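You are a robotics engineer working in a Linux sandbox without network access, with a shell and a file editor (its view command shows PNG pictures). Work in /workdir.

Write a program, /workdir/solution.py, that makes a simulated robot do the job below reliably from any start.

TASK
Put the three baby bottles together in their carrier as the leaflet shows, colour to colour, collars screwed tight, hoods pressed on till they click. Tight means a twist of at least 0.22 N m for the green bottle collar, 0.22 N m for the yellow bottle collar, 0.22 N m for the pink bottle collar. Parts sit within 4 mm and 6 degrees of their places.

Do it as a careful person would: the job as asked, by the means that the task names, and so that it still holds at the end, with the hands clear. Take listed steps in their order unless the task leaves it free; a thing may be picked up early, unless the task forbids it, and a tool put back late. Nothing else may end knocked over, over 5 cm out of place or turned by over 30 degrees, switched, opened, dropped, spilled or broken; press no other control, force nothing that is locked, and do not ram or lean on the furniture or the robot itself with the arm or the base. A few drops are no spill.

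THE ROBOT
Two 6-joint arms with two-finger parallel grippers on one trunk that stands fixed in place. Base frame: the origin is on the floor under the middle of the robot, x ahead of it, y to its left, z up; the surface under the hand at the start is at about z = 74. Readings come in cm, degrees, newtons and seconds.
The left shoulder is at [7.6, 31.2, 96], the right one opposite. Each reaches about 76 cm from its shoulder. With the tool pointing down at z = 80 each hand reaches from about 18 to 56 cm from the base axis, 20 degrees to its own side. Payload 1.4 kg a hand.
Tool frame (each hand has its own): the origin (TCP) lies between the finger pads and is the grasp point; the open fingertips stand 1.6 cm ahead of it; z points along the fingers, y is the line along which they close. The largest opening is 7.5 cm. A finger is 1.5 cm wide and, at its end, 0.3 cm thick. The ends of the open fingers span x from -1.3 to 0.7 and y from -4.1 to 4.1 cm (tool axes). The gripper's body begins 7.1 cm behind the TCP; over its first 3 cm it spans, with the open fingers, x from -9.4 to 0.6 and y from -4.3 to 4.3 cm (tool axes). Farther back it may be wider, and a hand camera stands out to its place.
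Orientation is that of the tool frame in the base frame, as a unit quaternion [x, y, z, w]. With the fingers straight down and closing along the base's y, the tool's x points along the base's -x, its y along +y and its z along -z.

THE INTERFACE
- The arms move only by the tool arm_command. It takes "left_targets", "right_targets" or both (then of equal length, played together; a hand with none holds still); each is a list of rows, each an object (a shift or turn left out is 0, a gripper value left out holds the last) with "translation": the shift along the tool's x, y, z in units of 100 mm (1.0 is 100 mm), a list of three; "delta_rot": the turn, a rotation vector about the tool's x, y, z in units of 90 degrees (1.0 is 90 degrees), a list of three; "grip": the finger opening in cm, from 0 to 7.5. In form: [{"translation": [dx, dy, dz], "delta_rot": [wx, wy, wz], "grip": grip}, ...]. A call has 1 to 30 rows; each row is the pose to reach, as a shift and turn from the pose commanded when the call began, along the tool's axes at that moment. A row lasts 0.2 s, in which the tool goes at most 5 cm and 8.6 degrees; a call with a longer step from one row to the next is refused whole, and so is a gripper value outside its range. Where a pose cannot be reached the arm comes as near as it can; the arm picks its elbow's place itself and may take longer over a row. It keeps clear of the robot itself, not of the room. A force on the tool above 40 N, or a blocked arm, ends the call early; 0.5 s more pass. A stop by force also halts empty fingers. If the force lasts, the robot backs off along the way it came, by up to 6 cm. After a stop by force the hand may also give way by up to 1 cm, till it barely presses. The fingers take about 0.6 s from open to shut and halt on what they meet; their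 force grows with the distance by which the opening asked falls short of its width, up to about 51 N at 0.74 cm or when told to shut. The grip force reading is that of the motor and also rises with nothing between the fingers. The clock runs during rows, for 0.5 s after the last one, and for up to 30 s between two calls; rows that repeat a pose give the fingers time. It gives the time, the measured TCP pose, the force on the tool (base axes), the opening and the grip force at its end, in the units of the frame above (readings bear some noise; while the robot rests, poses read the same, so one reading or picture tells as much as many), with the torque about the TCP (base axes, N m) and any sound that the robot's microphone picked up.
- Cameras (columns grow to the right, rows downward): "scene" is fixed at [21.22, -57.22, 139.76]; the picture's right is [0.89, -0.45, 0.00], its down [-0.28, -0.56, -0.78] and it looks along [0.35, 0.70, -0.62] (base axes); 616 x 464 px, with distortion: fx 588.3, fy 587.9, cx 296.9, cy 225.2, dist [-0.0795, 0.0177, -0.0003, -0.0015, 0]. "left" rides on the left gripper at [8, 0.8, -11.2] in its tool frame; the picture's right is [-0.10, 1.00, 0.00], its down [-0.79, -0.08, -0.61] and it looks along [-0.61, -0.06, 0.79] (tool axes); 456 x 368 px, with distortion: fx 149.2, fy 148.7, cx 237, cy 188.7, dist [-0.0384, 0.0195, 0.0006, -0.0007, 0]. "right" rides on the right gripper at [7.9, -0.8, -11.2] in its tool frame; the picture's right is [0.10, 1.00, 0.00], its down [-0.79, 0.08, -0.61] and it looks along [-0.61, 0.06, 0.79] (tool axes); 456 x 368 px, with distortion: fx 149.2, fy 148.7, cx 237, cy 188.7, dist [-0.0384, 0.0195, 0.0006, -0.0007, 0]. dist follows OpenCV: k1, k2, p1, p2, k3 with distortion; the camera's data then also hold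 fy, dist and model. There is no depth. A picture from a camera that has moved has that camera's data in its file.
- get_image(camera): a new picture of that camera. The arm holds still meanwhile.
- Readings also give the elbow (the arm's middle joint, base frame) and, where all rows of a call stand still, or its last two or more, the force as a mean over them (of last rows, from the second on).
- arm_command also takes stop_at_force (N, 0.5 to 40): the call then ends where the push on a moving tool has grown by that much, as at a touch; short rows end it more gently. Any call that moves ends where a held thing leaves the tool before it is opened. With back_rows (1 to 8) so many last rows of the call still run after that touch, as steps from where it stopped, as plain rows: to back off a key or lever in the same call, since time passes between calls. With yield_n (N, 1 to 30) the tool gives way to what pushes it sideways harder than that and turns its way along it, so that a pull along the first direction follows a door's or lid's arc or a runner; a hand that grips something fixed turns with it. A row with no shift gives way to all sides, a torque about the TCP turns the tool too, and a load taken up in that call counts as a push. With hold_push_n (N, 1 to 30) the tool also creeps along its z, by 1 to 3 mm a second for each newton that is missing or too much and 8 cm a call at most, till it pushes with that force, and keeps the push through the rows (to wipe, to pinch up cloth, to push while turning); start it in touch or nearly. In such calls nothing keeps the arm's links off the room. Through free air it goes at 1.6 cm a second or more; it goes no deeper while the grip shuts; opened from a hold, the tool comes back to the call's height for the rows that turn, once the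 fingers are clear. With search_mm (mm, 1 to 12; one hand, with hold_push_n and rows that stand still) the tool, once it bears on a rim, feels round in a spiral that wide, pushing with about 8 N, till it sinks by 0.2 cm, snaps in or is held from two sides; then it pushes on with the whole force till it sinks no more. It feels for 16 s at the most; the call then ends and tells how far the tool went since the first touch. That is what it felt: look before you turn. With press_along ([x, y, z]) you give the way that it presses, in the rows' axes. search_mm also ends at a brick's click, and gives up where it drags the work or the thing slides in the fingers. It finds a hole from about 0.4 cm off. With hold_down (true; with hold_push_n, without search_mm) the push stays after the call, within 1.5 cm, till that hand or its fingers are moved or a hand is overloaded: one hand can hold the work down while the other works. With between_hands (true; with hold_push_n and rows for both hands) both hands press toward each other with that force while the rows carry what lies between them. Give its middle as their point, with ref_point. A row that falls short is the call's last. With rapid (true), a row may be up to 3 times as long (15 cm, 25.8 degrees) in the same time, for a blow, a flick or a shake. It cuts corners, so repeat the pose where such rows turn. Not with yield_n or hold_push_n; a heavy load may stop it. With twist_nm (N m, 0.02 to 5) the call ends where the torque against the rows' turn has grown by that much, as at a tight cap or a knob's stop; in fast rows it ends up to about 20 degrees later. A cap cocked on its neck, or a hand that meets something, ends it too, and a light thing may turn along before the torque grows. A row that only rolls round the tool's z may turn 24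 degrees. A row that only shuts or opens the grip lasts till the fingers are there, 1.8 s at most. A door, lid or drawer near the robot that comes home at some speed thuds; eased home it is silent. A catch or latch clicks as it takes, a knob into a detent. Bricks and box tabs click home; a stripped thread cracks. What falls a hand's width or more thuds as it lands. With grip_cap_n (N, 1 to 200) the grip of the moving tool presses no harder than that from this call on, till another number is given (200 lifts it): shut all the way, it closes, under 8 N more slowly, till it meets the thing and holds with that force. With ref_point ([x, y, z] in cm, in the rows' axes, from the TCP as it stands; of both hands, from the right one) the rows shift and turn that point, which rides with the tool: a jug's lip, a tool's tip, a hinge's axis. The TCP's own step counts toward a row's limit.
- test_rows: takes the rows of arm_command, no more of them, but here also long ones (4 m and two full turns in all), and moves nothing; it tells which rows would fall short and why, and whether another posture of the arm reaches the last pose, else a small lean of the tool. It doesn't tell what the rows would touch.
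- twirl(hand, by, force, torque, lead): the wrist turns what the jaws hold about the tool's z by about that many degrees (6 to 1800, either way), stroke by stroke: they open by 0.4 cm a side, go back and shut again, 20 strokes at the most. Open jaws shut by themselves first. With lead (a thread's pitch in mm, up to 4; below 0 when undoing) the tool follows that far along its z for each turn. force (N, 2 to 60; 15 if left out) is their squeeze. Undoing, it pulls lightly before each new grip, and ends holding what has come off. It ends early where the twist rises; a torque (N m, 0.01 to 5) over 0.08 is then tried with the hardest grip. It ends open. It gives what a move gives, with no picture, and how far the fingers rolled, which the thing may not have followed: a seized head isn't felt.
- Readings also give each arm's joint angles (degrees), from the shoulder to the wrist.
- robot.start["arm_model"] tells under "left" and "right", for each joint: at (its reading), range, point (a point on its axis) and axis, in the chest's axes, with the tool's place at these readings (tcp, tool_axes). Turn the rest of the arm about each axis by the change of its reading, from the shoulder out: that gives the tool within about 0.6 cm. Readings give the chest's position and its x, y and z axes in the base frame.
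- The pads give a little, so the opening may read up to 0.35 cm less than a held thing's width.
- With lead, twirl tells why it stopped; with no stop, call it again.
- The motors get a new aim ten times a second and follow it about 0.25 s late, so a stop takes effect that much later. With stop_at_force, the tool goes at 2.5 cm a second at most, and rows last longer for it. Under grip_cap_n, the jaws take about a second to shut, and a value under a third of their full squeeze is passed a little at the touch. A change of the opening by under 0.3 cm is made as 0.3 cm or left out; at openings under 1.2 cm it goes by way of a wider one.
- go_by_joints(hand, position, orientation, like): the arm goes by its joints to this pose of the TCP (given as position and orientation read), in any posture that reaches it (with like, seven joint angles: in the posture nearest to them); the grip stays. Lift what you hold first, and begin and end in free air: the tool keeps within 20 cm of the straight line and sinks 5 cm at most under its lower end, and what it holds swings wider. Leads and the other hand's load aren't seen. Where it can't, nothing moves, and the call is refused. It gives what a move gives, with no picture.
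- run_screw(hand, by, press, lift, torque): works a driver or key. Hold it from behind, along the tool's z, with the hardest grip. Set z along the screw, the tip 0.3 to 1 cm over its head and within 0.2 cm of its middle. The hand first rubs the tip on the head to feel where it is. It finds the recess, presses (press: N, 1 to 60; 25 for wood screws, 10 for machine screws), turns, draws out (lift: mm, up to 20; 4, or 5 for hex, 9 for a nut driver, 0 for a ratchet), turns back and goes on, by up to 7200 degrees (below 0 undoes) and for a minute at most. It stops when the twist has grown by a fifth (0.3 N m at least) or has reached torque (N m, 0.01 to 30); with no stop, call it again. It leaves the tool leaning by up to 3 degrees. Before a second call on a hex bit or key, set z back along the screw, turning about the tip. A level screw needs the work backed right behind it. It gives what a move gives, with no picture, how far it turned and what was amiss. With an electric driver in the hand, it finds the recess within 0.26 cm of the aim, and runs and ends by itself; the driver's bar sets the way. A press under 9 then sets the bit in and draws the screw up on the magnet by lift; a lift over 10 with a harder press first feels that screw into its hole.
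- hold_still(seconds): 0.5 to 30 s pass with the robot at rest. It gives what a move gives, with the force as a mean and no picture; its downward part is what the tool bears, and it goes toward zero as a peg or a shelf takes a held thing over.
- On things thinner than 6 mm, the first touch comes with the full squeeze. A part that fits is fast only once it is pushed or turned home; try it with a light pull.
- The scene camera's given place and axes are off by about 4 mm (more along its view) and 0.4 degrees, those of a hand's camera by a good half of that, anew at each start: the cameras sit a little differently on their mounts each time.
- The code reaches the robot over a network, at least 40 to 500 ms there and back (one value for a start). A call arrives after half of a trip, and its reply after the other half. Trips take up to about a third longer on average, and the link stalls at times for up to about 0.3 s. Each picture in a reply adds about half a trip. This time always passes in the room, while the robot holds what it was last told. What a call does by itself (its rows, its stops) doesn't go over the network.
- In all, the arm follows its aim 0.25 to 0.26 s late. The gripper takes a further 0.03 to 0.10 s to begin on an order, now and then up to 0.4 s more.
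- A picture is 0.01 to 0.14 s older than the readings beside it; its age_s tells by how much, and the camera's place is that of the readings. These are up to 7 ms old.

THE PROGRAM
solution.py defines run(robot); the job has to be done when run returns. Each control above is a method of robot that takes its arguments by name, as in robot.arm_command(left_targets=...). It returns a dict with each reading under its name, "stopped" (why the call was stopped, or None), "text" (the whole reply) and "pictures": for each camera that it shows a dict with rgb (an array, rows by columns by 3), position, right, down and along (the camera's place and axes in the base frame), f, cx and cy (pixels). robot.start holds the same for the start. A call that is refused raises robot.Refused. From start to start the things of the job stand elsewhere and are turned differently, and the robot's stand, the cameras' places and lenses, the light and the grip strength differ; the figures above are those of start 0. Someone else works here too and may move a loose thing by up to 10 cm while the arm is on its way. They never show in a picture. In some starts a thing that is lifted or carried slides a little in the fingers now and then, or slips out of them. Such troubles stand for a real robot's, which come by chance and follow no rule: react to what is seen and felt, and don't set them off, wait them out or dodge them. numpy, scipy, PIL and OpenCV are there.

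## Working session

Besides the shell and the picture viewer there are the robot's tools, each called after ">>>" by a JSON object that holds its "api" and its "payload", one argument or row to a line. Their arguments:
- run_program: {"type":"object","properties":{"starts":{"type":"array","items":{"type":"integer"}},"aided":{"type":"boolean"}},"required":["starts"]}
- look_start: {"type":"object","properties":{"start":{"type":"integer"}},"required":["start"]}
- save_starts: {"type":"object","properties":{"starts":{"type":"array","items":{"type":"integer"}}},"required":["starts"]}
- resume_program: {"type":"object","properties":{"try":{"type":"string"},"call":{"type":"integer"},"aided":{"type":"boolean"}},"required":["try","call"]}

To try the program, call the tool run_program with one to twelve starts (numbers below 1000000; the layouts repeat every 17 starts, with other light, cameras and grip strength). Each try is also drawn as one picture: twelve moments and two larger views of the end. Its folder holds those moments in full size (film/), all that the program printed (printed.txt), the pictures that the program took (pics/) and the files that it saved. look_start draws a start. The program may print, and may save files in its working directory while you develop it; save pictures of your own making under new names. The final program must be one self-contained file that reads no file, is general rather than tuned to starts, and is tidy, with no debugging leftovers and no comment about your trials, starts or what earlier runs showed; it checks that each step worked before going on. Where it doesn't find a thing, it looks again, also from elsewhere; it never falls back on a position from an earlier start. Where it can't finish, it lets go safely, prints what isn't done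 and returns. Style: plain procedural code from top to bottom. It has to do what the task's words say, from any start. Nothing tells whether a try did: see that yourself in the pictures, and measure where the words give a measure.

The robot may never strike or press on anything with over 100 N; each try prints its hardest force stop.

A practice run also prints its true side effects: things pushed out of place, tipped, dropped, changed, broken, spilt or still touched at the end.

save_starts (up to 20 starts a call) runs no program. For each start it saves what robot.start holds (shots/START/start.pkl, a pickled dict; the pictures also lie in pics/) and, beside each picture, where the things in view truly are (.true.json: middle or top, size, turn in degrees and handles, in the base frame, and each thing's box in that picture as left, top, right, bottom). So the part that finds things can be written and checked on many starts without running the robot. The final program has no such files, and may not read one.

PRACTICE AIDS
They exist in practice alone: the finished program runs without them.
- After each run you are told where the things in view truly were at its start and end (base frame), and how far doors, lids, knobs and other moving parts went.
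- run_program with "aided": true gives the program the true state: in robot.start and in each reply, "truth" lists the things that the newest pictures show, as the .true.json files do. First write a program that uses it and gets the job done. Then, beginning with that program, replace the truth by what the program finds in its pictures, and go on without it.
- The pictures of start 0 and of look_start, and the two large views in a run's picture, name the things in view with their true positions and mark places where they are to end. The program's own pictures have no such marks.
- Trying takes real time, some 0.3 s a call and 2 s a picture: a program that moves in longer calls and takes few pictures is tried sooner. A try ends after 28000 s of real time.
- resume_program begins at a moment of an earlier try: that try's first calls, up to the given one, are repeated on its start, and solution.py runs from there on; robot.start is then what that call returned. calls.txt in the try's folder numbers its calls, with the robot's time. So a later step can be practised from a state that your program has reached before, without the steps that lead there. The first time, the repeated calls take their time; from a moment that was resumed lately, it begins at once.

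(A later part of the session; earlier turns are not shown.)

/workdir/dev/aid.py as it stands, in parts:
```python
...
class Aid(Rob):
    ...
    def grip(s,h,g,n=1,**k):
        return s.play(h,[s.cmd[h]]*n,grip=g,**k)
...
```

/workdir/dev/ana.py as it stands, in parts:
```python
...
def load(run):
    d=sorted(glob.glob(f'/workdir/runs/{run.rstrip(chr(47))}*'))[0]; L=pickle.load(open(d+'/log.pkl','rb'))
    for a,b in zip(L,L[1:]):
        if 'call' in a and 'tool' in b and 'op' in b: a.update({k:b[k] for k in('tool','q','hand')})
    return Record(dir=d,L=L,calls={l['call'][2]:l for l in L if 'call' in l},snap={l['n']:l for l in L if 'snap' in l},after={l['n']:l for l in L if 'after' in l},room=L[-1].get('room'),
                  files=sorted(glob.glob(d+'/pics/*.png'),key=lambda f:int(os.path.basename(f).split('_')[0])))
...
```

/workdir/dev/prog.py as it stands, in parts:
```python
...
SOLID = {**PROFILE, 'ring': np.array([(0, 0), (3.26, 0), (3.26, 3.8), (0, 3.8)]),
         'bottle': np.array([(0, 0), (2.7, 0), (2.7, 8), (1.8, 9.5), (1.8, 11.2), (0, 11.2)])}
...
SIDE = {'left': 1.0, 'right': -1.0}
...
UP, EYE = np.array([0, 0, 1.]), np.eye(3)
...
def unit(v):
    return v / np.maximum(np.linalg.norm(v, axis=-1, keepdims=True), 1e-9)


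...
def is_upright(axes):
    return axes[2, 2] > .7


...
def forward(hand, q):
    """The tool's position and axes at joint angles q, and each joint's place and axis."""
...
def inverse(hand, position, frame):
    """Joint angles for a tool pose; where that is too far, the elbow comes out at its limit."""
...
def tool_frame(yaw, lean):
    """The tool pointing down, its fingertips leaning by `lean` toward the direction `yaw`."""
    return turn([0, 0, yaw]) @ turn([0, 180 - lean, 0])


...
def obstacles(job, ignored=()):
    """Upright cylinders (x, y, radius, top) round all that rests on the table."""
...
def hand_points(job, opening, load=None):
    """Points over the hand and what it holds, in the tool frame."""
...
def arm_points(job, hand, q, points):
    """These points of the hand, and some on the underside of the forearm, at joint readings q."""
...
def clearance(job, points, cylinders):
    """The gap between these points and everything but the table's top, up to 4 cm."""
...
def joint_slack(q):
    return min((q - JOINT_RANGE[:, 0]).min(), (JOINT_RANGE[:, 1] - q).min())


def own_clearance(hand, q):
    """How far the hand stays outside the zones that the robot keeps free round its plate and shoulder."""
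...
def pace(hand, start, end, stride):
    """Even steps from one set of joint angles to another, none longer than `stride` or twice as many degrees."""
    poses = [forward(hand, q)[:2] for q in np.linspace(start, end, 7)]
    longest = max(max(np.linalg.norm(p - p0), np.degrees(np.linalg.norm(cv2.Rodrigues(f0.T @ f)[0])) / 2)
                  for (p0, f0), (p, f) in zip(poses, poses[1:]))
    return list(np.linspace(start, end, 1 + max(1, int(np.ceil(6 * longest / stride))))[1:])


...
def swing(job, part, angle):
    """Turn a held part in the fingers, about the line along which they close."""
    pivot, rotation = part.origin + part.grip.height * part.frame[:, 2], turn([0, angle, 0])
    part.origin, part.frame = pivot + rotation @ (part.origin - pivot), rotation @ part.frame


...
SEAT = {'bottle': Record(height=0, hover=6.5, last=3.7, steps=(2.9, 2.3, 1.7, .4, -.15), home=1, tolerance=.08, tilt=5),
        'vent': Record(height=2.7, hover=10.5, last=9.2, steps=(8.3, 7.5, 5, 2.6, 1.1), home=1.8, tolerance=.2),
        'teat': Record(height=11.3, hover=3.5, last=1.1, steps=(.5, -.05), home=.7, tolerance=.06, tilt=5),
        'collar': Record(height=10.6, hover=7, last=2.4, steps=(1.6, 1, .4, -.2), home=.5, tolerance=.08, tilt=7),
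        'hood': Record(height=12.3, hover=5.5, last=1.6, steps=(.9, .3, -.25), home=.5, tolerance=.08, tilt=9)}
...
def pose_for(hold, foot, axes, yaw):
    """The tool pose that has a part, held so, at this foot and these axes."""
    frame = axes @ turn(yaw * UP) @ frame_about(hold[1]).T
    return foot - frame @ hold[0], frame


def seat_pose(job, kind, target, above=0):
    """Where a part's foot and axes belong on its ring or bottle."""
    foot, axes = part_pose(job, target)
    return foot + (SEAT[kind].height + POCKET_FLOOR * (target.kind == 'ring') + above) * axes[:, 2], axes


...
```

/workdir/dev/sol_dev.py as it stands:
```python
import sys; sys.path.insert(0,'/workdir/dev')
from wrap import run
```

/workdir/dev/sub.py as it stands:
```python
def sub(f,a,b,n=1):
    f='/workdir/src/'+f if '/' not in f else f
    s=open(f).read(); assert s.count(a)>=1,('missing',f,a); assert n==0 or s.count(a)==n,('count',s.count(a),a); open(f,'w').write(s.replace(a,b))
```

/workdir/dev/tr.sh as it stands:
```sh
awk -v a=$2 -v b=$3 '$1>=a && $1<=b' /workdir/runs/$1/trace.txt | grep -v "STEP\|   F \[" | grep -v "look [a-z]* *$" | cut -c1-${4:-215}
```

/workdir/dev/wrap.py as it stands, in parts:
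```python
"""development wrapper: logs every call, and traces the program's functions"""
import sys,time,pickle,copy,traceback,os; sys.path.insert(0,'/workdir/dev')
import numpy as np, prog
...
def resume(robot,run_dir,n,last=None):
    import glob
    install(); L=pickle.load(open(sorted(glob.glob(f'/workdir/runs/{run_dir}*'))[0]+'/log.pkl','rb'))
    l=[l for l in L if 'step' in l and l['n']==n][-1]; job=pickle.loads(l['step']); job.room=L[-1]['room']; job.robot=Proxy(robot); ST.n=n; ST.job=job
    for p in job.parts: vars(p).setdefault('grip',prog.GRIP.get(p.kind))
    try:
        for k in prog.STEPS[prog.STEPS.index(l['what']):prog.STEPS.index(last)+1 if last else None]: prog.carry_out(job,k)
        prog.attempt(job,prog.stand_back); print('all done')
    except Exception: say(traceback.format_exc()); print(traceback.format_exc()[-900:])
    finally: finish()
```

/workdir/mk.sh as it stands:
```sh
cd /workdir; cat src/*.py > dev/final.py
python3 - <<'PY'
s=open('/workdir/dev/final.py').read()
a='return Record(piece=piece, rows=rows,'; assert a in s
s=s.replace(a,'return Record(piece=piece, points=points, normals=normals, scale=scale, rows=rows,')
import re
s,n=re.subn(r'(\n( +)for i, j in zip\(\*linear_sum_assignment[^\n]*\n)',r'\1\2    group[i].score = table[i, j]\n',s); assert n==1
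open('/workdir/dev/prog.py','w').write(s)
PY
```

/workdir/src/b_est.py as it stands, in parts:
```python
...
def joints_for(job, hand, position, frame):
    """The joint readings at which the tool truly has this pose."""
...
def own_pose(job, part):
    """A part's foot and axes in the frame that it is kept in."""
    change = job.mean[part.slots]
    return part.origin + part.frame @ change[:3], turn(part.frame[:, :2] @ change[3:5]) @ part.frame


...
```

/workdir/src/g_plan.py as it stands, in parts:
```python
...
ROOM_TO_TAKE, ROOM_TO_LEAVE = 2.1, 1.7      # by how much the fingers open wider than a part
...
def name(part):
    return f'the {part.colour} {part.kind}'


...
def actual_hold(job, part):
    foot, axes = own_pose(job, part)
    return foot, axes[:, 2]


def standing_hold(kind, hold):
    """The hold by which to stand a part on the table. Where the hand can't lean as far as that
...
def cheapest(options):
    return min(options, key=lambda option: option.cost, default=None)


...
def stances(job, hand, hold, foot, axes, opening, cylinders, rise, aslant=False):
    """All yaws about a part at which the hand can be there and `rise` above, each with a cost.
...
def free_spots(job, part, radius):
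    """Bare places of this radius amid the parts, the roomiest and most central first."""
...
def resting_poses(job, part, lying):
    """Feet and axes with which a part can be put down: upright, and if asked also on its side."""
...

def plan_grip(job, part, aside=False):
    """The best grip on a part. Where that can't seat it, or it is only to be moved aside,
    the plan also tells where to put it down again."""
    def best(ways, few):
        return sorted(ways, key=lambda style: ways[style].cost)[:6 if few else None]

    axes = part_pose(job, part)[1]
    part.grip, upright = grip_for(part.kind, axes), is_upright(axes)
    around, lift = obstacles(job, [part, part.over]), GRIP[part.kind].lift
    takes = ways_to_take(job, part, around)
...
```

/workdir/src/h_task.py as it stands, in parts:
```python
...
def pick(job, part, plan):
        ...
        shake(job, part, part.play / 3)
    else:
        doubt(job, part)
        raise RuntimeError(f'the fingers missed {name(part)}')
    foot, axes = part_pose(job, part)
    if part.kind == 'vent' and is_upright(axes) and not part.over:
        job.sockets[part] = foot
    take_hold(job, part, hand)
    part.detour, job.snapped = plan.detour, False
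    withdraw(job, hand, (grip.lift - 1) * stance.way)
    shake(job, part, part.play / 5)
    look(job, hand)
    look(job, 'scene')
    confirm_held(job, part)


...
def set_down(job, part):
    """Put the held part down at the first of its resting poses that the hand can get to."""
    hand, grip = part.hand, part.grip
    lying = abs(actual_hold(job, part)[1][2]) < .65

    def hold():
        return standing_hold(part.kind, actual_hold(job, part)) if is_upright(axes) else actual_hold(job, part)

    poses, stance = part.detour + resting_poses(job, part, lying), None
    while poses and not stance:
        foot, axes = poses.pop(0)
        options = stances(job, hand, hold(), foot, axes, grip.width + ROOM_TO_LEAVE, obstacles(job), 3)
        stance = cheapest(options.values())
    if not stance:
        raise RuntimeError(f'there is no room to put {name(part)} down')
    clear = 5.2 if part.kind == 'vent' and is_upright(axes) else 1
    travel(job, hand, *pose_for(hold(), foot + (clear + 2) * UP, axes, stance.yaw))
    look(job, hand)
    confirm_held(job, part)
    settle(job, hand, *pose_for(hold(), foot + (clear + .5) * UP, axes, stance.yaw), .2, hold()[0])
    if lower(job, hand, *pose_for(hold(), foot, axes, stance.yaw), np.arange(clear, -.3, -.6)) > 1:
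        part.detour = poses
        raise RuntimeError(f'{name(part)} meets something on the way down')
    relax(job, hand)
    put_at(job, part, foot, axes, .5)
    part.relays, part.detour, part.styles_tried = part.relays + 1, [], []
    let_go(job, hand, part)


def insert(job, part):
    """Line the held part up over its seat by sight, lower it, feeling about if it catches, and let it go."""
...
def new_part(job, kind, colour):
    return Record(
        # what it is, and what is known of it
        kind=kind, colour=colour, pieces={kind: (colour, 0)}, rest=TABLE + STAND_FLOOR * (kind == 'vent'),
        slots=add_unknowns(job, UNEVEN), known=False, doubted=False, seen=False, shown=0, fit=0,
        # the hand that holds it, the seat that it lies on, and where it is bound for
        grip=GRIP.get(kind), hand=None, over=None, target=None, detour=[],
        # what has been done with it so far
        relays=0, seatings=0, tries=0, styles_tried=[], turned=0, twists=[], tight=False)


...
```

```bash
cd /workdir && cat > /tmp/e.py <<'E'
import sys; sys.path.insert(0,'/workdir/dev')
from sub import sub
sub('g_plan.py','''def plan_grip(job, part, aside=False):
''','''def hanging_poses(job, part):
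    """Feet and axes with which a held part touches the table just as it hangs under an upright hand."""
    axes = tool_frame(0, 10) @ own_pose(job, part)[1]
    lowest = (SOLID[part.kind] @ [-np.hypot(*axes[:2, 2]), axes[2, 2]]).min()
    return [(spot - lowest * UP, axes) for spot in free_spots(job, part, 3.6)]


def plan_grip(job, part, aside=False):
''')
sub('h_task.py','''    poses, stance = part.detour + resting_poses(job, part, lying), None
    while poses and not stance:
        foot, axes = poses.pop(0)
        options = stances(job, hand, hold(), foot, axes, grip.width + ROOM_TO_LEAVE, obstacles(job), 3)
        stance = cheapest(options.values())
    if not stance:
        raise RuntimeError(f'there is no room to put {name(part)} down')
''','''    poses, stance = part.detour + resting_poses(job, part, lying) + hanging_poses(job, part), None
    while poses and not stance:
        foot, axes = poses.pop(0)
        options = stances(job, hand, hold(), foot + UP, axes, grip.width + ROOM_TO_LEAVE, obstacles(job), 2)
        stance = cheapest(options.values())
    part.detour = poses
    if not stance:
        raise RuntimeError(f'there is no room to put {name(part)} down')
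''')
sub('h_task.py','''        part.detour = poses
        raise RuntimeError(f'{name(part)} meets something''','''        raise RuntimeError(f'{name(part)} meets something''')
sub('h_task.py','''    if not stance:
        part.detour = resting_poses(job, part, False)
        raise RuntimeError(f'{name(part)} can not be seated as it is held')
''','''    part.offers += 1
    if not stance or part.offers > 3:
        part.detour = resting_poses(job, part, False)
        raise RuntimeError(f'{name(part)} can not be seated as it is held')
''')
sub('h_task.py','''    part.detour, job.snapped = plan.detour, False
''','''    part.detour, part.offers, job.snapped = plan.detour, 0, False
''')
sub('h_task.py','''        relays=0, seatings=0, tries=0,''','''        tries=0, offers=0, relays=0, seatings=0,''')
E
python3 /tmp/e.py && sh mk.sh && sed -i "s/vars(p).setdefault('grip',prog.GRIP.get(p.kind))/vars(p).setdefault('grip',prog.GRIP.get(p.kind)); vars(p).setdefault('offers',0)/" dev/wrap.py && cat > /tmp/a.py <<'E'
import sys; sys.path.insert(0,'/workdir/dev')
from ana import *
R=load('053'); n=max(R.after); job=pickle.loads(R.after[n]['after']); job.room=R.room
p=[p for p in job.parts if p.hand][0]
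for f,a in p.detour+hanging_poses(job,p)[:2]:
    print(f,a[:,2],{k:round(v.cost,1) for k,v in stances(job,p.hand,standing_hold(p.kind,actual_hold(job,p)),f+UP,a,p.grip.width+ROOM_TO_LEAVE,obstacles(job),2).items()})
for ang in (30,30,30,-120,-30,-30):
    swing(job,p,ang); f,a=hanging_poses(job,p)[0]
    h=standing_hold(p.kind,actual_hold(job,p)) if is_upright(a) else actual_hold(job,p)
    print(f,a[:,2],{k:round(v.cost,1) for k,v in stances(job,p.hand,h,f+UP,a,p.grip.width+ROOM_TO_LEAVE,obstacles(job),2).items()})
E
python3 /tmp/a.py; grep -n "STEP collar" runs/053_start104/trace.txt | head -2
```

```text
[40.  6. 74.] [0. 0. 1.] {0: np.float64(0.5), 15: np.float64(0.3), 30: np.float64(0.2), 45: np.float64(0.1), 60: np.float64(0.2), 75: np.float64(0.4), 90: np.float64(0.5), 105: np.float64(0.7), 120: np.float64(0.8), 135: np.float64(0.9), 150: np.float64(1.1), 300: np.float64(1.0), 315: np.float64(0.9), 330: np.float64(0.8), 345: np.float64(0.6)}
[40.    6.   74.03] [-0.01 -0.    1.  ] {0: np.float64(0.5), 15: np.float64(0.3), 30: np.float64(0.2), 45: np.float64(0.1), 60: np.float64(0.2), 75: np.float64(0.3), 90: np.float64(0.5), 105: np.float64(0.7), 120: np.float64(0.8), 135: np.float64(0.9), 150: np.float64(1.1), 300: np.float64(1.0), 315: np.float64(0.9), 330: np.float64(0.8), 345: np.float64(0.6)}
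[38.   12.   74.03] [-0.01 -0.    1.  ] {105: np.float64(3.6), 120: np.float64(3.4), 135: np.float64(3.2), 150: np.float64(3.2)}
[40.    6.   75.15] [ 0.49 -0.    0.87] {0: np.float64(0.5), 15: np.float64(0.2), 30: np.float64(0.7), 45: np.float64(1.2), 60: np.float64(2.7)}
[40.    6.   76.01] [ 0.86 -0.    0.51] {0: np.float64(0.6)}
[40.    6.   76.34] [ 1.   -0.    0.01] {0: np.float64(0.6)}
[40.    6.   75.19] [-0.51 -0.    0.86] {0: np.float64(0.5), 15: np.float64(1.1), 105: np.float64(3.1), 285: np.float64(1.3), 300: np.float64(0.9), 315: np.float64(0.7), 330: np.float64(0.5), 345: np.float64(0.5)}
[40.    6.   76.04] [-0.87 -0.    0.49] {0: np.float64(0.5)}
[40.    6.   76.35] [-1.   -0.   -0.01] {0: np.float64(0.5)}
201:387 STEP collar
211:399 STEP collar
```

```bash
cd /workdir && cat > solution.py <<'E'
import sys; sys.path.insert(0,'/workdir/dev')
import wrap
def run(robot): wrap.resume(robot,'053',387)
E
grep -n "^38[6-8] " runs/053_start104/calls.txt
```

```text
386:386 693.4 s get_image
387:387 694.0 s get_image
388:388 706.2 s arm_command
```

>>> {"api": "resume_program", "payload": {
  "try": "053_start104",
  "call": 387,
  "aided": true
}}

```text
start 104: the program ran to its end; ended at 1690 s after 514 calls; force stops 0; side effects: none; picture: runs/054_start104/film.png
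truly, at the start (base frame, cm): bottle carrier middle [52.9, 23.2, 75.9], turned -94.0 degrees; green sleeved bottle middle [34.6, 30.7, 79.6], turned -154.0 degrees; vent tube middle [42.9, 51.7, 79.3], turned -58.0 degrees; yellow sleeved bottle middle [33.1, 49.8, 79.6], turned 143.0 degrees; vent tube middle [48.4, 55.2, 79.3], turned -58.0 degrees; teat middle [38.9, 5.8, 76.1], turned -89.0 degrees; pink sleeved bottle middle [35.5, 20.1, 79.6], turned -108.0 degrees; vent tube middle [53.9, 58.6, 79.3], turned -58.0 degrees; teat middle [44.0, -13.3, 76.1], turned 79.0 degrees; green bottle collar middle [55.9, -24.8, 75.3], turned -143.0 degrees; green bottle hood middle [65.6, -20.5, 76.0], turned 24.0 degrees; yellow bottle collar middle [43.6, 28.5, 75.3], turned 5.0 degrees; yellow bottle hood middle [50.0, -12.8, 76.0], turned -175.0 degrees; pink bottle collar middle [58.3, -6.3, 75.3], turned 111.0 degrees; pink bottle hood middle [47.7, -0.3, 76.0], turned -144.0 degrees; drying stand middle [48.4, 55.2, 76.5], turned -58.0 degrees
truly, at the end (base frame, cm): bottle carrier middle [53.0, 23.1, 75.9], turned -94.0 degrees; green sleeved bottle middle [53.6, 31.2, 80.3], turned 174.0 degrees; vent tube middle [53.6, 31.3, 81.9], turned -121.0 degrees; yellow sleeved bottle middle [53.2, 23.2, 80.3], turned 62.0 degrees; vent tube middle [53.1, 23.2, 81.9], turned -108.0 degrees; pink sleeved bottle middle [52.6, 15.1, 80.3], turned -129.0 degrees; vent tube middle [52.5, 15.1, 81.9], turned -127.0 degrees; green bottle collar middle [53.6, 31.2, 86.2], turned 12.0 degrees; green bottle hood middle [53.6, 31.2, 88.9], turned 90.0 degrees; yellow bottle collar middle [53.2, 23.2, 86.2], turned 99.0 degrees; yellow bottle hood middle [53.2, 23.2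, 88.9], turned -139.0 degrees; pink bottle collar middle [52.6, 15.1, 86.2], turned -101.0 degrees; pink bottle hood middle [52.6, 15.1, 88.9], turned -157.0 degrees; drying stand middle [48.4, 55.2, 76.5], turned -58.0 degrees; teal baby t-shirt middle [54.0, -55.7, 76.0], its own corners (two of the hem, then the upper outer ends) [[51.7, -57.0, 74.1], [46.6, -49.7, 75.0], [49.9, -53.6, 74.8], [61.9, -62.4, 74.1]], the middle of its top edge [54.2, -44.0, 74.2], 32% lying open
all done
```

```bash
cd /workdir && grep "TROUBLE\|TIGHT\|DOUBT\|sought\|SLIP\|HEARD\|lower reached\| plan \|picked" runs/054_start104/trace.txt | cut -c1-170; cp dev/sol_dev.py solution.py
```

```text
387  plan right lean 10 yaw 0 way [0. 0. 1.] cost 3.4 at [ 55.49 -24.46  73.99] detour ['[40.  6. 74.]']
400  picked 4.58
408   lower reached 0.01 F [-1.1  0.6  7.6]
413  plan left lean 15 yaw 330 way [0. 0. 1.] cost 0.2 at [39.99  5.96 74.01] detour []
426  picked 4.6
439   lower reached 0.08 F [-4.1  0.5  3.6]
527  TIGHT at 645 [0.12 0.1  0.27 0.35 0.64] base 0.10500000000000001
527  plan left lean 25 yaw 0 way [0. 0. 1.] cost 1.0 at [42.95 28.75 74.04] detour []
540  picked 4.62
553   lower reached 0.03 F [ 1.7 -0.6  9.3]
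629  TIGHT at 645 [0.08 0.1  0.14 0.2  0.67] base 0.11
629  plan left lean 40 yaw 300 way [0. 0. 1.] cost 3.8 at [57.83 -6.01 73.95] detour []
642  picked 4.59
657   lower reached -0.23 F [ 0.8 -0.8  4.8]
742  TIGHT at 645 [0.1  0.12 0.09 0.32 0.58] base 0.11
742  plan right lean 30 yaw 15 way [0. 0. 1.] cost 5.0 at [ 65.16 -20.11  73.91] detour ['[40.  6. 74.]']
756  picked 4.29
764   lower reached 0.02 F [ 0.1 -1.5  5.2]
769  plan left lean 15 yaw 330 way [0. 0. 1.] cost 0.3 at [40.34  6.33 74.  ] detour []
782  picked 4.39
794   lower reached -0.12 F [6.6 0.5 2.9]
809   lower reached -0.23 F [-0.2 -0.7 13.6]
811 HEARD snap
814  plan left lean 35 yaw 315 way [0. 0. 1.] cost 2.2 at [ 49.52 -12.51  73.96] detour []
828  picked 4.3
839   lower reached -0.1 F [-0.1 -0.2  4.5]
853   lower reached -0.16 F [ 2.9  0.4 13. ]
855 HEARD snap
858  plan left lean 15 yaw 330 way [0. 0. 1.] cost 1.0 at [47.21 -0.02 73.98] detour []
870  picked 4.35
881   lower reached 0.01 F [ 6.7 -2.4  5.3]
894   lower reached -0.11 F [ 4.2 -1.5 10.4]
896 HEARD snap
```

>>> {"api": "run_program", "payload": {
  "starts": [208,209,210,211,212,213,214,215],
  "aided": true
}}

```text
start 208: the program ran to its end; ended at 1431 s after 784 calls; force stops 0; side effects: none; picture: runs/055_start208/film.png
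truly, at the start (base frame, cm): bottle carrier middle [38.3, 11.3, 75.9], turned -89.0 degrees; green sleeved bottle middle [27.0, 13.0, 79.6], turned -83.0 degrees; vent tube middle [29.8, 36.9, 79.3], turned -64.0 degrees; teat middle [40.3, -8.2, 76.1], turned 87.0 degrees; yellow sleeved bottle middle [26.1, 25.5, 79.6], turned -51.0 degrees; vent tube middle [35.7, 39.7, 79.3], turned -64.0 degrees; teat middle [47.7, -1.9, 76.1], turned 100.0 degrees; pink sleeved bottle middle [47.9, 20.6, 79.6], turned 73.0 degrees; vent tube middle [41.5, 42.5, 79.3], turned -64.0 degrees; teat middle [30.4, 4.2, 76.1], turned -15.0 degrees; green bottle collar middle [42.1, -20.8, 75.3], turned 89.0 degrees; green bottle hood middle [20.0, -5.4, 76.0], turned -134.0 degrees; yellow bottle collar middle [36.7, -33.7, 75.3], turned -71.0 degrees; yellow bottle hood middle [29.8, -8.7, 76.0], turned 160.0 degrees; pink bottle collar middle [56.4, -30.8, 75.3], turned -25.0 degrees; pink bottle hood middle [19.5, -15.7, 76.0], turned 61.0 degrees
truly, at the end (base frame, cm): bottle carrier middle [38.4, 11.4, 75.9], turned -89.0 degrees; green sleeved bottle middle [38.2, 19.4, 80.3], turned -61.0 degrees; vent tube middle [38.5, 3.3, 81.9], turned -143.0 degrees; yellow sleeved bottle middle [38.3, 11.4, 80.3], turned -73.0 degrees; vent tube middle [38.3, 11.5, 81.9], turned -114.0 degrees; pink sleeved bottle middle [38.4, 3.4, 80.3], turned 23.0 degrees; vent tube middle [38.1, 19.3, 81.9], turned -106.0 degrees; green bottle collar middle [38.2, 19.4, 86.2], turned -117.0 degrees; green bottle hood middle [38.2, 19.4, 88.9], turned 46.0 degrees; yellow bottle collar middle [38.3, 11.4, 86.2], turned 99.0 degrees; yellow bottle hood middle [38.3, 11.4, 88.9], turned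 161.0 degrees; pink bottle collar middle [38.4, 3.4, 86.2], turned 100.0 degrees; pink bottle hood middle [38.4, 3.4, 88.9], turned 18.0 degrees; drying stand middle [35.7, 39.7, 76.5], turned -64.0 degrees; teal baby t-shirt middle [39.0, -65.7, 76.0], its own corners (two of the hem, then the upper outer ends) [[36.7, -67.0, 74.1], [31.6, -59.7, 75.0], [34.9, -63.6, 74.8], [46.9, -72.4, 74.1]], the middle of its top edge [39.2, -54.0, 74.2], 32% lying open
Trouble: the left hand has no clear way
Trouble: the left hand has no clear way
Trouble: the left hand has no clear way
Trouble: the green hood can not be seated as it is held
All three bottles are put together.

start 209: the program ran to its end; ended at 1348 s after 765 calls; force stops 0; side effects: none; picture: runs/055_start209/film.png
truly, at the start (base frame, cm): bottle carrier middle [41.8, 11.2, 75.9], turned 9.0 degrees; green sleeved bottle middle [42.3, 29.6, 79.6], turned -118.0 degrees; vent tube middle [32.3, 43.2, 79.3], turned -88.0 degrees; teat middle [23.6, 21.1, 76.1], turned -151.0 degrees; yellow sleeved bottle middle [39.3, 54.4, 79.6], turned -145.0 degrees; vent tube middle [38.8, 43.4, 79.3], turned -88.0 degrees; teat middle [61.8, -8.8, 76.1], turned -8.0 degrees; pink sleeved bottle middle [52.6, 24.3, 79.6], turned -79.0 degrees; vent tube middle [45.3, 43.6, 79.3], turned -88.0 degrees; teat middle [32.2, 30.2, 76.1], turned -74.0 degrees; green bottle collar middle [48.8, -15.3, 75.3], turned -100.0 degrees; green bottle hood middle [35.0, -2.7, 76.0], turned -145.0 degrees; yellow bottle collar middle [20.7, 3.0, 75.3], turned 40.0 degrees; yellow bottle hood middle [32.3, -12.5, 76.0], turned -61.0 degrees; pink bottle collar middle [48.5, -1.7, 75.3], turned -27.0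 degrees; pink bottle hood middle [24.3, -20.8, 76.0], turned -176.0 degrees
truly, at the end (base frame, cm): bottle carrier middle [42.0, 11.2, 75.9], turned 9.0 degrees; green sleeved bottle middle [34.1, 10.0, 80.3], turned -155.0 degrees; yellow sleeved bottle middle [41.9, 11.3, 80.3], turned 131.0 degrees; vent tube middle [41.9, 11.2, 81.9], turned -174.0 degrees; pink sleeved bottle middle [50.0, 12.5, 80.3], turned -104.0 degrees; green bottle collar middle [34.1, 10.0, 86.2], turned 41.0 degrees; green bottle hood middle [34.1, 10.0, 88.9], turned -117.0 degrees; yellow bottle collar middle [41.9, 11.3, 86.2], turned 27.0 degrees; yellow bottle hood middle [41.9, 11.3, 88.9], turned -15.0 degrees; pink bottle collar middle [50.0, 12.5, 86.2], turned 101.0 degrees; pink bottle hood middle [50.0, 12.5, 88.9], turned -119.0 degrees; drying stand middle [38.8, 43.4, 76.5], turned -88.0 degrees; teal baby t-shirt middle [44.0, -60.7, 76.0], its own corners (two of the hem, then the upper outer ends) [[41.7, -62.0, 74.1], [36.6, -54.7, 75.0], [39.9, -58.6, 74.8], [51.9, -67.4, 74.1]], the middle of its top edge [44.2, -49.0, 74.2], 32% lying open
Trouble: the white teat does not sit right
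All three bottles are put together.

start 210: the program ran to its end; ended at 1558 s after 808 calls; force stops 0; side effects: none; picture: runs/055_start210/film.png
truly, at the start (base frame, cm): bottle carrier middle [51.7, 7.7, 75.9], turned -92.0 degrees; green sleeved bottle middle [57.8, 29.5, 79.6], turned 159.0 degrees; vent tube middle [45.2, 39.9, 79.3], turned -97.0 degrees; teat middle [41.2, -7.1, 76.1], turned 108.0 degrees; yellow sleeved bottle middle [35.6, 47.1, 79.6], turned 34.0 degrees; vent tube middle [51.6, 39.2, 79.3], turned -97.0 degrees; teat middle [31.9, 16.3, 76.1], turned -101.0 degrees; pink sleeved bottle middle [38.8, 24.5, 79.6], turned 75.0 degrees; vent tube middle [58.1, 38.4, 79.3], turned -97.0 degrees; teat middle [60.7, -7.6, 76.1], turned 120.0 degrees; green bottle collar middle [50.8, -9.5, 75.3], turned -55.0 degrees; green bottle hood middle [35.8, -14.9, 76.0], turned -37.0 degrees; yellow bottle collar middle [45.9, -30.4, 75.3], turned -162.0 degrees; yellow bottle hood middle [39.4, 0.3, 76.0], turned 159.0 degrees; pink bottle collar middle [39.5, 11.6, 75.3], turned -177.0 degrees; pink bottle hood middle [64.1, -36.3, 76.0], turned -78.0 degrees
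truly, at the end (base frame, cm): bottle carrier middle [52.0, 7.7, 75.9], turned -92.0 degrees; green sleeved bottle middle [52.4, 15.8, 80.3], turned 132.0 degrees; vent tube middle [52.4, 15.8, 81.9], turned -141.0 degrees; yellow sleeved bottle middle [52.1, 7.7, 80.3], turned -32.0 degrees; vent tube middle [52.0, 7.8, 81.9], turned -147.0 degrees; pink sleeved bottle middle [51.7, -0.2, 80.3], turned 52.0 degrees; vent tube middle [51.6, -0.3, 81.9], turned -150.0 degrees; teat middle [51.7, -0.2, 88.1], turned 121.0 degrees; green bottle collar middle [52.4, 15.8, 86.2], turned 46.0 degrees; green bottle hood middle [52.4, 15.8, 88.9], turned 6.0 degrees; yellow bottle collar middle [52.1, 7.7, 86.2], turned 6.0 degrees; yellow bottle hood middle [52.1, 7.7, 88.9], turned 141.0 degrees; pink bottle collar middle [51.7, -0.2, 86.2], turned -87.0 degrees; pink bottle hood middle [51.7, -0.2, 88.9], turned -48.0 degrees; drying stand middle [51.7, 39.1, 76.5], turned -97.0 degrees; teal baby t-shirt middle [54.0, -65.7, 76.0], its own corners (two of the hem, then the upper outer ends) [[51.7, -67.0, 74.1], [46.6, -59.7, 75.0], [49.9, -63.6, 74.8], [61.9, -72.4, 74.1]], the middle of its top edge [54.2, -54.0, 74.2], 32% lying open
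Trouble: the yellow hood does not sit right
All three bottles are put together.

start 211: the program ran to its end; ended at 1629 s after 944 calls; force stops 0; side effects: none; picture: runs/055_start211/film.png
truly, at the start (base frame, cm): bottle carrier middle [53.0, 10.0, 75.9], turned -90.0 degrees; green sleeved bottle middle [38.1, 32.1, 79.6], turned -151.0 degrees; vent tube middle [49.5, 38.5, 79.3], turned -107.0 degrees; teat middle [34.8, 19.1, 76.1], turned -100.0 degrees; yellow sleeved bottle middle [46.5, 53.3, 79.6], turned 154.0 degrees; vent tube middle [55.7, 36.6, 79.3], turned -107.0 degrees; teat middle [67.4, -17.8, 76.1], turned -175.0 degrees; pink sleeved bottle middle [62.7, 23.7, 79.6], turned -89.0 degrees; vent tube middle [62.0, 34.7, 79.3], turned -107.0 degrees; teat middle [63.6, 10.5, 76.1], turned 88.0 degrees; green bottle collar middle [38.2, 5.0, 75.3], turned 7.0 degrees; green bottle hood middle [62.7, 3.1, 76.0], turned -113.0 degrees; yellow bottle collar middle [42.1, -11.0, 75.3], turned -4.0 degrees; yellow bottle hood middle [50.7, -19.9, 76.0], turned 115.0 degrees; pink bottle collar middle [57.1, -9.3, 75.3], turned 73.0 degrees; pink bottle hood middle [40.0, -3.6, 76.0], turned -45.0 degrees
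truly, at the end (base frame, cm): bottle carrier middle [53.4, 9.8, 75.9], turned -90.0 degrees; green sleeved bottle middle [53.4, 17.8, 80.3], turned -175.0 degrees; vent tube middle [53.4, 1.8, 81.9], turned -170.0 degrees; yellow sleeved bottle middle [53.4, 9.8, 80.3], turned 104.0 degrees; vent tube middle [53.5, 9.8, 81.9], turned -143.0 degrees; pink sleeved bottle middle [53.4, 1.8, 80.3], turned -126.0 degrees; vent tube middle [53.5, 17.7, 81.9], turned -137.0 degrees; green bottle collar middle [53.4, 17.8, 86.2], turned 128.0 degrees; green bottle hood middle [53.4, 17.8, 88.9], turned -130.0 degrees; yellow bottle collar middle [53.4, 9.8, 86.2], turned 136.0 degrees; yellow bottle hood middle [53.4, 9.8, 88.9], turned 147.0 degrees; pink bottle collar middle [53.4, 1.8, 86.2], turned -179.0 degrees; pink bottle hood middle [53.4, 1.8, 88.9], turned -29.0 degrees; drying stand middle [55.8, 36.6, 76.5], turned -107.0 degrees; teal baby t-shirt middle [54.0, -65.7, 76.0], its own corners (two of the hem, then the upper outer ends) [[51.7, -67.0, 74.1], [46.6, -59.7, 75.0], [49.9, -63.6, 74.8], [61.9, -72.4, 74.1]], the middle of its top edge [54.2, -54.0, 74.2], 32% lying open
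Trouble: the white teat does not sit right
Trouble: the white teat does not sit right
All three bottles are put together.

start 212: the program ran to its end; ended at 2113 s after 944 calls; force stops 0; side effects: none; picture: runs/055_start212/film.png
truly, at the start (base frame, cm): bottle carrier middle [56.4, 11.4, 75.9], turned -90.0 degrees; green sleeved bottle middle [33.5, 30.7, 79.6], turned 161.0 degrees; vent tube middle [45.2, 38.0, 79.3], turned -84.0 degrees; teat middle [45.2, 9.6, 76.1], turned 28.0 degrees; yellow sleeved bottle middle [42.6, 22.7, 79.6], turned 0.0 degrees; vent tube middle [51.6, 38.7, 79.3], turned -84.0 degrees; teat middle [42.7, -14.2, 76.1], turned 134.0 degrees; pink sleeved bottle middle [48.9, 49.6, 79.6], turned 67.0 degrees; vent tube middle [58.1, 39.3, 79.3], turned -84.0 degrees; teat middle [39.9, -26.4, 76.1], turned 40.0 degrees; green bottle collar middle [60.5, -5.7, 75.3], turned 177.0 degrees; green bottle hood middle [66.1, -16.4, 76.0], turned -23.0 degrees; yellow bottle collar middle [34.2, 8.7, 75.3], turned 35.0 degrees; yellow bottle hood middle [55.1, -27.1, 76.0], turned -167.0 degrees; pink bottle collar middle [43.6, -2.6, 75.3], turned -178.0 degrees; pink bottle hood middle [52.5, -9.2, 76.0], turned -85.0 degrees
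truly, at the end (base frame, cm): bottle carrier middle [56.9, 11.2, 75.9], turned -89.0 degrees; green sleeved bottle middle [57.0, 19.2, 80.3], turned 143.0 degrees; vent tube middle [57.1, 3.3, 81.9], turned -152.0 degrees; yellow sleeved bottle middle [57.0, 11.2, 80.3], turned -10.0 degrees; vent tube middle [57.1, 11.1, 81.9], turned -121.0 degrees; pink sleeved bottle middle [57.0, 3.2, 80.3], turned -11.0 degrees; vent tube middle [57.0, 19.2, 81.9], turned -125.0 degrees; green bottle collar middle [57.0, 19.2, 86.2], turned -44.0 degrees; green bottle hood middle [57.0, 19.2, 88.9], turned 22.0 degrees; yellow bottle collar middle [57.0, 11.2, 86.2], turned 154.0 degrees; yellow bottle hood middle [57.0, 11.2, 88.9], turned -122.0 degrees; pink bottle collar middle [57.0, 3.2, 86.2], turned -55.0 degrees; pink bottle hood middle [57.0, 3.2, 88.9], turned -103.0 degrees; drying stand middle [51.7, 38.7, 76.5], turned -84.0 degrees; teal baby t-shirt middle [54.0, -65.7, 76.0], its own corners (two of the hem, then the upper outer ends) [[51.7, -67.0, 74.1], [46.6, -59.7, 75.0], [49.9, -63.6, 74.8], [61.9, -72.4, 74.1]], the middle of its top edge [54.2, -54.0, 74.2], 32% lying open
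Trouble: the left hand does not get into place
Trouble: the pink hood does not sit right
All three bottles are put together.

start 213: the program ran to its end; ended at 1667 s after 844 calls; force stops 0; side effects: none; picture: runs/055_start213/film.png
truly, at the start (base frame, cm): bottle carrier middle [37.8, 9.8, 75.9], turned -180.0 degrees; green sleeved bottle middle [48.7, 37.0, 79.6], turned 129.0 degrees; vent tube middle [26.0, 31.6, 79.3], turned -73.0 degrees; teat middle [20.2, -27.5, 76.1], turned -165.0 degrees; yellow sleeved bottle middle [27.6, 21.1, 79.6], turned -44.0 degrees; vent tube middle [32.2, 33.5, 79.3], turned -73.0 degrees; teat middle [44.2, -4.6, 76.1], turned 71.0 degrees; pink sleeved bottle middle [31.0, 48.0, 79.6], turned 20.0 degrees; vent tube middle [38.4, 35.4, 79.3], turned -73.0 degrees; teat middle [22.7, -0.9, 76.1], turned -159.0 degrees; green bottle collar middle [48.8, -13.6, 75.3], turned 14.0 degrees; green bottle hood middle [34.6, -18.8, 76.0], turned -147.0 degrees; yellow bottle collar middle [20.8, -38.7, 75.3], turned -141.0 degrees; yellow bottle hood middle [50.3, -28.3, 76.0], turned 97.0 degrees; pink bottle collar middle [53.8, -38.8, 75.3], turned -110.0 degrees; pink bottle hood middle [33.0, -40.1, 76.0], turned 91.0 degrees
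truly, at the end (base frame, cm): bottle carrier middle [37.9, 9.8, 75.9], turned -180.0 degrees; green sleeved bottle middle [45.9, 9.9, 80.3], turned 87.0 degrees; vent tube middle [45.8, 9.9, 81.9], turned -157.0 degrees; yellow sleeved bottle middle [37.9, 10.0, 80.3], turned -63.0 degrees; vent tube middle [37.9, 10.0, 81.9], turned -121.0 degrees; pink sleeved bottle middle [29.9, 9.9, 80.3], turned -72.0 degrees; green bottle collar middle [45.9, 9.9, 86.2], turned 126.0 degrees; green bottle hood middle [45.9, 9.9, 88.9], turned -113.0 degrees; yellow bottle collar middle [37.9, 10.0, 86.2], turned 37.0 degrees; yellow bottle hood middle [37.9, 10.0, 88.9], turned 143.0 degrees; pink bottle collar middle [29.9, 9.9, 86.2], turned 52.0 degrees; pink bottle hood middle [29.9, 9.9, 88.9], turned 134.0 degrees; drying stand middle [32.2, 33.5, 76.5], turned -73.0 degrees; teal baby t-shirt middle [39.0, -70.7, 76.0], its own corners (two of the hem, then the upper outer ends) [[36.7, -72.0, 74.1], [31.6, -64.7, 75.0], [34.9, -68.6, 74.8], [46.9, -77.4, 74.1]], the middle of its top edge [39.2, -59.0, 74.2], 32% lying open
Trouble: the left arm was stopped: stopped in row 5 (left hand): the held thing left the tool; the commanded pose is now the measured one
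Trouble: the white teat does not sit right
All three bottles are put together.

start 214: the program ran to its end; ended at 1271 s after 739 calls; force stops 0; side effects: none; picture: runs/055_start214/film.png
truly, at the start (base frame, cm): bottle carrier middle [52.4, 21.4, 75.9], turned -102.0 degrees; green sleeved bottle middle [46.4, 44.6, 79.6], turned -172.0 degrees; vent tube middle [33.7, 57.3, 79.3], turned -90.0 degrees; teat middle [41.3, 22.8, 76.1], turned -61.0 degrees; yellow sleeved bottle middle [39.5, 31.9, 79.6], turned -179.0 degrees; vent tube middle [40.2, 57.3, 79.3], turned -90.0 degrees; teat middle [42.3, -20.8, 76.1], turned 136.0 degrees; pink sleeved bottle middle [58.9, 44.9, 79.6], turned -112.0 degrees; vent tube middle [46.7, 57.3, 79.3], turned -90.0 degrees; teat middle [50.6, -20.3, 76.1], turned 7.0 degrees; green bottle hood middle [37.4, 1.1, 76.0], turned 8.0 degrees; yellow bottle collar middle [63.6, -4.5, 75.3], turned 40.0 degrees; yellow bottle hood middle [40.2, 10.3, 76.0], turned -178.0 degrees; pink bottle collar middle [32.7, 13.5, 75.3], turned 77.0 degrees; pink bottle hood middle [53.6, -10.2, 76.0], turned 113.0 degrees; drying stand middle [40.2, 57.3, 76.5], turned -90.0 degrees
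truly, at the end (base frame, cm): bottle carrier middle [52.6, 21.4, 75.9], turned -102.0 degrees; green sleeved bottle middle [54.4, 29.2, 80.3], turned 147.0 degrees; vent tube middle [54.5, 29.2, 81.9], turned -147.0 degrees; yellow sleeved bottle middle [52.7, 21.5, 80.3], turned 168.0 degrees; vent tube middle [52.7, 21.5, 81.9], turned -155.0 degrees; pink sleeved bottle middle [51.1, 13.6, 80.3], turned -158.0 degrees; vent tube middle [51.0, 13.6, 81.9], turned -147.0 degrees; green bottle collar middle [54.4, 29.2, 86.2], turned -174.0 degrees; green bottle hood middle [54.4, 29.2, 88.9], turned 53.0 degrees; yellow bottle collar middle [52.7, 21.5, 86.2], turned 173.0 degrees; yellow bottle hood middle [52.7, 21.5, 88.9], turned -136.0 degrees; pink bottle collar middle [51.1, 13.6, 86.2], turned -173.0 degrees; pink bottle hood middle [51.1, 13.6, 88.9], turned 143.0 degrees; drying stand middle [40.3, 57.4, 76.5], turned -90.0 degrees; teal baby t-shirt middle [54.0, -50.7, 76.0], its own corners (two of the hem, then the upper outer ends) [[51.7, -52.0, 74.1], [46.6, -44.7, 75.0], [49.9, -48.6, 74.8], [61.9, -57.4, 74.1]], the middle of its top edge [54.2, -39.0, 74.2], 32% lying open
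All three bottles are put together.

start 215: the program ran to its end; ended at 1605 s after 785 calls; force stops 0; side effects: none; picture: runs/055_start215/film.png
truly, at the start (base frame, cm): bottle carrier middle [48.0, 10.0, 75.9], turned -90.0 degrees; green sleeved bottle middle [34.3, 28.9, 79.6], turned 122.0 degrees; vent tube middle [41.8, 44.6, 79.3], turned -98.0 degrees; teat middle [47.5, -7.9, 76.1], turned 147.0 degrees; yellow sleeved bottle middle [58.3, 17.3, 79.6], turned 59.0 degrees; vent tube middle [48.3, 43.7, 79.3], turned -98.0 degrees; teat middle [37.6, 16.9, 76.1], turned 48.0 degrees; pink sleeved bottle middle [37.8, 2.9, 79.6], turned 119.0 degrees; vent tube middle [54.7, 42.8, 79.3], turned -98.0 degrees; teat middle [29.9, -18.1, 76.1], turned 139.0 degrees; green bottle collar middle [30.7, -32.9, 75.3], turned -167.0 degrees; green bottle hood middle [37.1, -24.1, 76.0], turned -99.0 degrees; yellow bottle collar middle [36.5, -7.3, 75.3], turned -148.0 degrees; yellow bottle hood middle [57.8, 3.5, 76.0], turned -152.0 degrees; pink bottle collar middle [56.3, -10.8, 75.3], turned -127.0 degrees; pink bottle hood middle [51.0, -19.4, 76.0], turned 164.0 degrees
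truly, at the end (base frame, cm): bottle carrier middle [48.2, 9.8, 75.9], turned -90.0 degrees; green sleeved bottle middle [48.2, 17.9, 80.3], turned 94.0 degrees; vent tube middle [48.4, 1.8, 81.9], turned -153.0 degrees; yellow sleeved bottle middle [48.3, 9.9, 80.3], turned 30.0 degrees; vent tube middle [48.4, 9.9, 81.9], turned -157.0 degrees; pink sleeved bottle middle [48.3, 1.9, 80.3], turned 124.0 degrees; vent tube middle [48.3, 17.8, 81.9], turned -136.0 degrees; green bottle collar middle [48.2, 17.9, 86.2], turned -19.0 degrees; green bottle hood middle [48.2, 17.9, 88.9], turned -54.0 degrees; yellow bottle collar middle [48.3, 9.9, 86.2], turned -35.0 degrees; yellow bottle hood middle [48.3, 9.9, 88.9], turned 147.0 degrees; pink bottle collar middle [48.3, 1.9, 86.2], turned 8.0 degrees; pink bottle hood middle [48.3, 1.9, 88.9], turned -164.0 degrees; drying stand middle [48.3, 43.7, 76.5], turned -98.0 degrees; teal baby t-shirt middle [49.0, -65.7, 76.0], its own corners (two of the hem, then the upper outer ends) [[46.7, -67.0, 74.1], [41.6, -59.7, 75.0], [44.9, -63.6, 74.8], [56.9, -72.4, 74.1]], the middle of its top edge [49.2, -54.0, 74.2], 32% lying open
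All three bottles are put together.
```

```bash
cd /workdir; for r in runs/055_*; do echo == $r $(grep "TIGHT" $r/trace.txt | awk '{print $4}'); grep "TROUBLE\|DOUBT\|sought\|SLIP" $r/trace.txt | cut -c1-150; done; n=$(grep -m1 TROUBLE runs/055_start208/trace.txt | cut -d' ' -f1); sh dev/tr.sh 055_start208 $((n-18)) $((n+25)) 170
```

```text
== runs/055_start208 630 630 630
723 TROUBLE the left hand has no clear way
724 TROUBLE the left hand has no clear way
725 TROUBLE the left hand has no clear way
726 TROUBLE the green hood can not be seated as it is held
== runs/055_start209 630 645 630
266 TROUBLE the white teat does not sit right
== runs/055_start210 630 630 630
704 TROUBLE the yellow hood does not sit right
== runs/055_start211 630 630 630
387 TROUBLE the white teat does not sit right
418 TROUBLE the white teat does not sit right
== runs/055_start212 645 630 630
443 TROUBLE the left hand does not get into place
746 TROUBLE the pink hood does not sit right
== runs/055_start213 645 645 630
181 TROUBLE the left arm was stopped: stopped in row 5 (left hand): the held thing left the tool; the commanded pose is now the measured one
182  SLIP vent [38.24 35.81 79.05]
182  DOUBT blue vent
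202   sought blue vent [38.07 35.74 74.8 ] centre [38.07 35.75 79.3 ] true (array([38.4, 35.4, 79.3]), 0)
289 TROUBLE the white teat does not sit right
== runs/055_start214 615 645 630
== runs/055_start215 630 630 630
705   lower reached -0.32 F [-4.1  1.1 11.1]
707 HEARD snap
710 FIT green hood -> green try 1 t 1287.5 cpu 136
710  plan left lean -15 yaw 0 way [0. 0. 1.] cost 3.3 at [19.07 -5.49 73.98] detour []
714   look left hood 46/0.89 tilt 0.2/0 e[-0.92 -0.09 -0.02]
717   look left hood 22/0.91 tilt 0.2/0 e[-0.92 -0.09 -0.02]
722   look left hood* 54/0.67 tilt 1.4/0 e[-0.95 -0.11  0.  ]
723   look scene hood* 6/0.83 tilt 1.5/0 e[-0.94 -0.11  0.01]
723  picked 4.21
723  insert
723 TROUBLE the left hand has no clear way
723  back_out left
724 FIT green hood -> green try 2 t 1317.8 cpu 142
724  insert
724 TROUBLE the left hand has no clear way
724  back_out left
725 FIT green hood -> green try 3 t 1319.2 cpu 142
725  insert
725 TROUBLE the left hand has no clear way
725  back_out left
726 FIT green hood -> green try 4 t 1320.6 cpu 142
726  insert
726 TROUBLE the green hood can not be seated as it is held
726  back_out left
727  set_down
730   look left hood* 58/0.98 tilt 6.2/3 e[-1.2  -0.2  -0.44]
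735   lower reached -0.18 F [-5.9  8.1  2. ]
740   look left hood 74/0.95 tilt 0.0/0 e[-1.06 -0.25 -0.  ]
740 FIT green hood -> green try 5 t 1347.3 cpu 144
740  plan left lean 15 yaw 330 way [0. 0. 1.] cost 0.9 at [40.14 -7.95 74.  ] detour []
743   look left hood 76/0.79 tilt 0.0/0 e[-1.05 -0.21 -0.  ]
746   look left hood 76/0.71 tilt 0.0/0 e[-1.05 -0.21 -0.01]
```

```bash
cd /workdir && cat > /tmp/a.py <<'E'
import sys; sys.path.insert(0,'/workdir/dev')
from ana import *
R=load('055_start208'); job=pickle.loads(R.after[723]['after']); job.room=R.room
part=[p for p in job.parts if p.hand][0]; hand=part.hand; target=part.target; seat=SEAT[part.kind]
opts=stances(job, hand, actual_hold(job, part), *seat_pose(job, part.kind, target), part.grip.width + ROOM_TO_LEAVE, obstacles(job, [target]), seat.hover)
print({k:round(float(v.cost),1) for k,v in opts.items()})
st=cheapest(opts.values())
goal=joints_for(job,hand,*pose_for(actual_hold(job, part), *seat_pose(job, part.kind, target, seat.hover), st.yaw))
start=job.arms[hand].q; print(start,goal,forward(hand,start)[0],forward(hand,goal)[0])
pts=hand_points(job,job.arms[hand].opening,part); cyl=obstacles(job)
for q in (start,goal):
    print('own',own_clearance(hand,q),'slack',joint_slack(q),'clear',clearance(job,arm_points(job,hand,q,pts),cyl))
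    position, frame = forward(hand, q)[:2]
    outward = unit((position - [6, 30 * SIDE[hand], 0]) * [1, 1, 0])
    shifts = [out * outward for out in (0, -5, 5, -10, 10)] + [(ahead, 0, 0) for ahead in (3, 6)]
    for up in (.5, 3, 6, 10, 14, 18, 22):
        row=[]
        for s in shifts:
            o=inverse(hand, position + up * UP + s, frame)
            L=pace(hand,q,o,2)
            row.append('%5.1f/%4.1f/%4.1f'%(min(joint_slack(o),99),min(own_clearance(hand,x) for x in L),min(clearance(job,arm_points(job,hand,x,pts),cyl) for x in L)))
        print(up,*row)
E
python3 /tmp/a.py
```

```text
{30: 2.1, 45: 1.4, 60: 1.5, 75: 1.7, 90: 1.8, 105: 2.6, 270: 2.9}
[58.26 41.57 88.07 55.47 75.74 59.7 ] [ 6.16 25.46 83.65 77.88 75.71 52.3 ] [19.37 -6.4  82.45] [38.04 19.02 95.33]
own 1.5011275791531502 slack 32.52761359412027 clear 3.4164646473707085
0.5  31.6/ 1.0/ 3.4  37.8/ 0.1/ 2.4  23.0/ 1.1/ 4.0  42.4/-1.2/ 2.3   6.0/ 1.2/ 4.0  27.9/ 1.3/ 2.8  23.7/ 1.4/ 1.8
3  27.1/-1.4/ 3.7  32.9/-1.5/ 2.8  18.5/-0.0/ 4.0  37.0/-1.5/ 2.5   0.0/ 0.6/ 4.0  23.4/ 0.6/ 2.8  19.2/ 0.8/ 2.0
6  21.3/-1.4/ 3.7  26.9/-1.6/ 3.0  12.7/-0.5/ 4.0  30.4/-1.2/ 2.7  -1.9/ 0.0/ 4.0  17.7/ 0.1/ 3.4  13.5/ 0.4/ 2.1
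10  13.2/-1.3/ 3.8  18.6/-1.2/ 3.2   3.8/-0.6/ 4.0  21.6/-1.4/ 2.9  -6.1/-0.2/ 4.0   9.5/-0.2/ 3.6   5.0/-0.0/ 2.9
14   4.3/-1.1/ 3.8   9.9/-1.1/ 3.4  -7.5/-0.5/ 4.0  12.8/-1.2/ 3.0 -10.0/-0.3/ 4.0   0.3/-0.3/ 3.7  -5.1/-0.1/ 3.7
18  -5.8/-1.0/ 3.9   0.8/-1.1/ 3.5 -16.4/-0.5/ 4.0   3.7/-1.1/ 3.2 -13.7/-0.5/ 4.0 -10.9/-0.3/ 3.8 -19.0/ 0.0/ 3.9
22 -19.2/-0.7/ 4.0  -9.3/-1.1/ 3.6 -20.0/-0.6/ 4.0  -5.7/-1.1/ 3.4 -17.1/-0.6/ 4.0 -23.1/-0.2/ 4.0 -22.7/-0.1/ 3.8
own 19.060290948708776 slack 10.116960639705908 clear 2.343798576761145
0.5   9.0/19.3/ 2.8  12.4/15.2/ 2.6   2.7/20.7/ 2.6  13.6/11.6/ 2.7 -12.1/21.0/ 2.8   5.2/20.6/ 2.6  -0.1/20.7/ 2.6
3   3.4/19.8/ 3.4   6.8/16.7/ 3.5  -3.5/20.7/ 3.0   7.9/13.4/ 3.1 -15.2/21.0/ 3.1  -0.6/20.5/ 3.4  -6.7/20.7/ 3.1
6  -3.7/19.9/ 3.4  -0.0/18.8/ 3.9 -12.1/20.9/ 3.1   1.1/13.9/ 3.4 -18.0/21.0/ 3.0  -8.4/20.7/ 3.4 -16.5/20.9/ 3.4
10 -14.5/20.1/ 3.4  -9.7/19.4/ 3.7 -24.9/20.7/ 3.2  -8.2/15.2/ 3.8 -21.6/20.9/ 3.0 -21.6/20.6/ 3.3 -24.7/20.7/ 3.4
14 -29.5/20.4/ 3.3 -20.5/19.7/ 3.6 -28.2/20.7/ 3.2 -18.0/17.0/ 3.8 -24.8/20.7/ 3.1 -30.0/20.7/ 3.3 -28.0/20.7/ 3.4
18 -35.2/20.3/ 3.3 -35.3/20.1/ 3.5 -31.3/20.5/ 3.2 -29.3/19.2/ 3.7 -27.8/20.7/ 3.1 -33.1/20.5/ 3.4 -31.1/20.5/ 3.4
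22 -38.0/20.3/ 3.4 -42.4/20.1/ 3.5 -34.0/20.3/ 3.2 -46.5/20.0/ 3.6 -30.5/20.5/ 3.1 -35.8/20.3/ 3.4 -33.8/20.5/ 3.4
```

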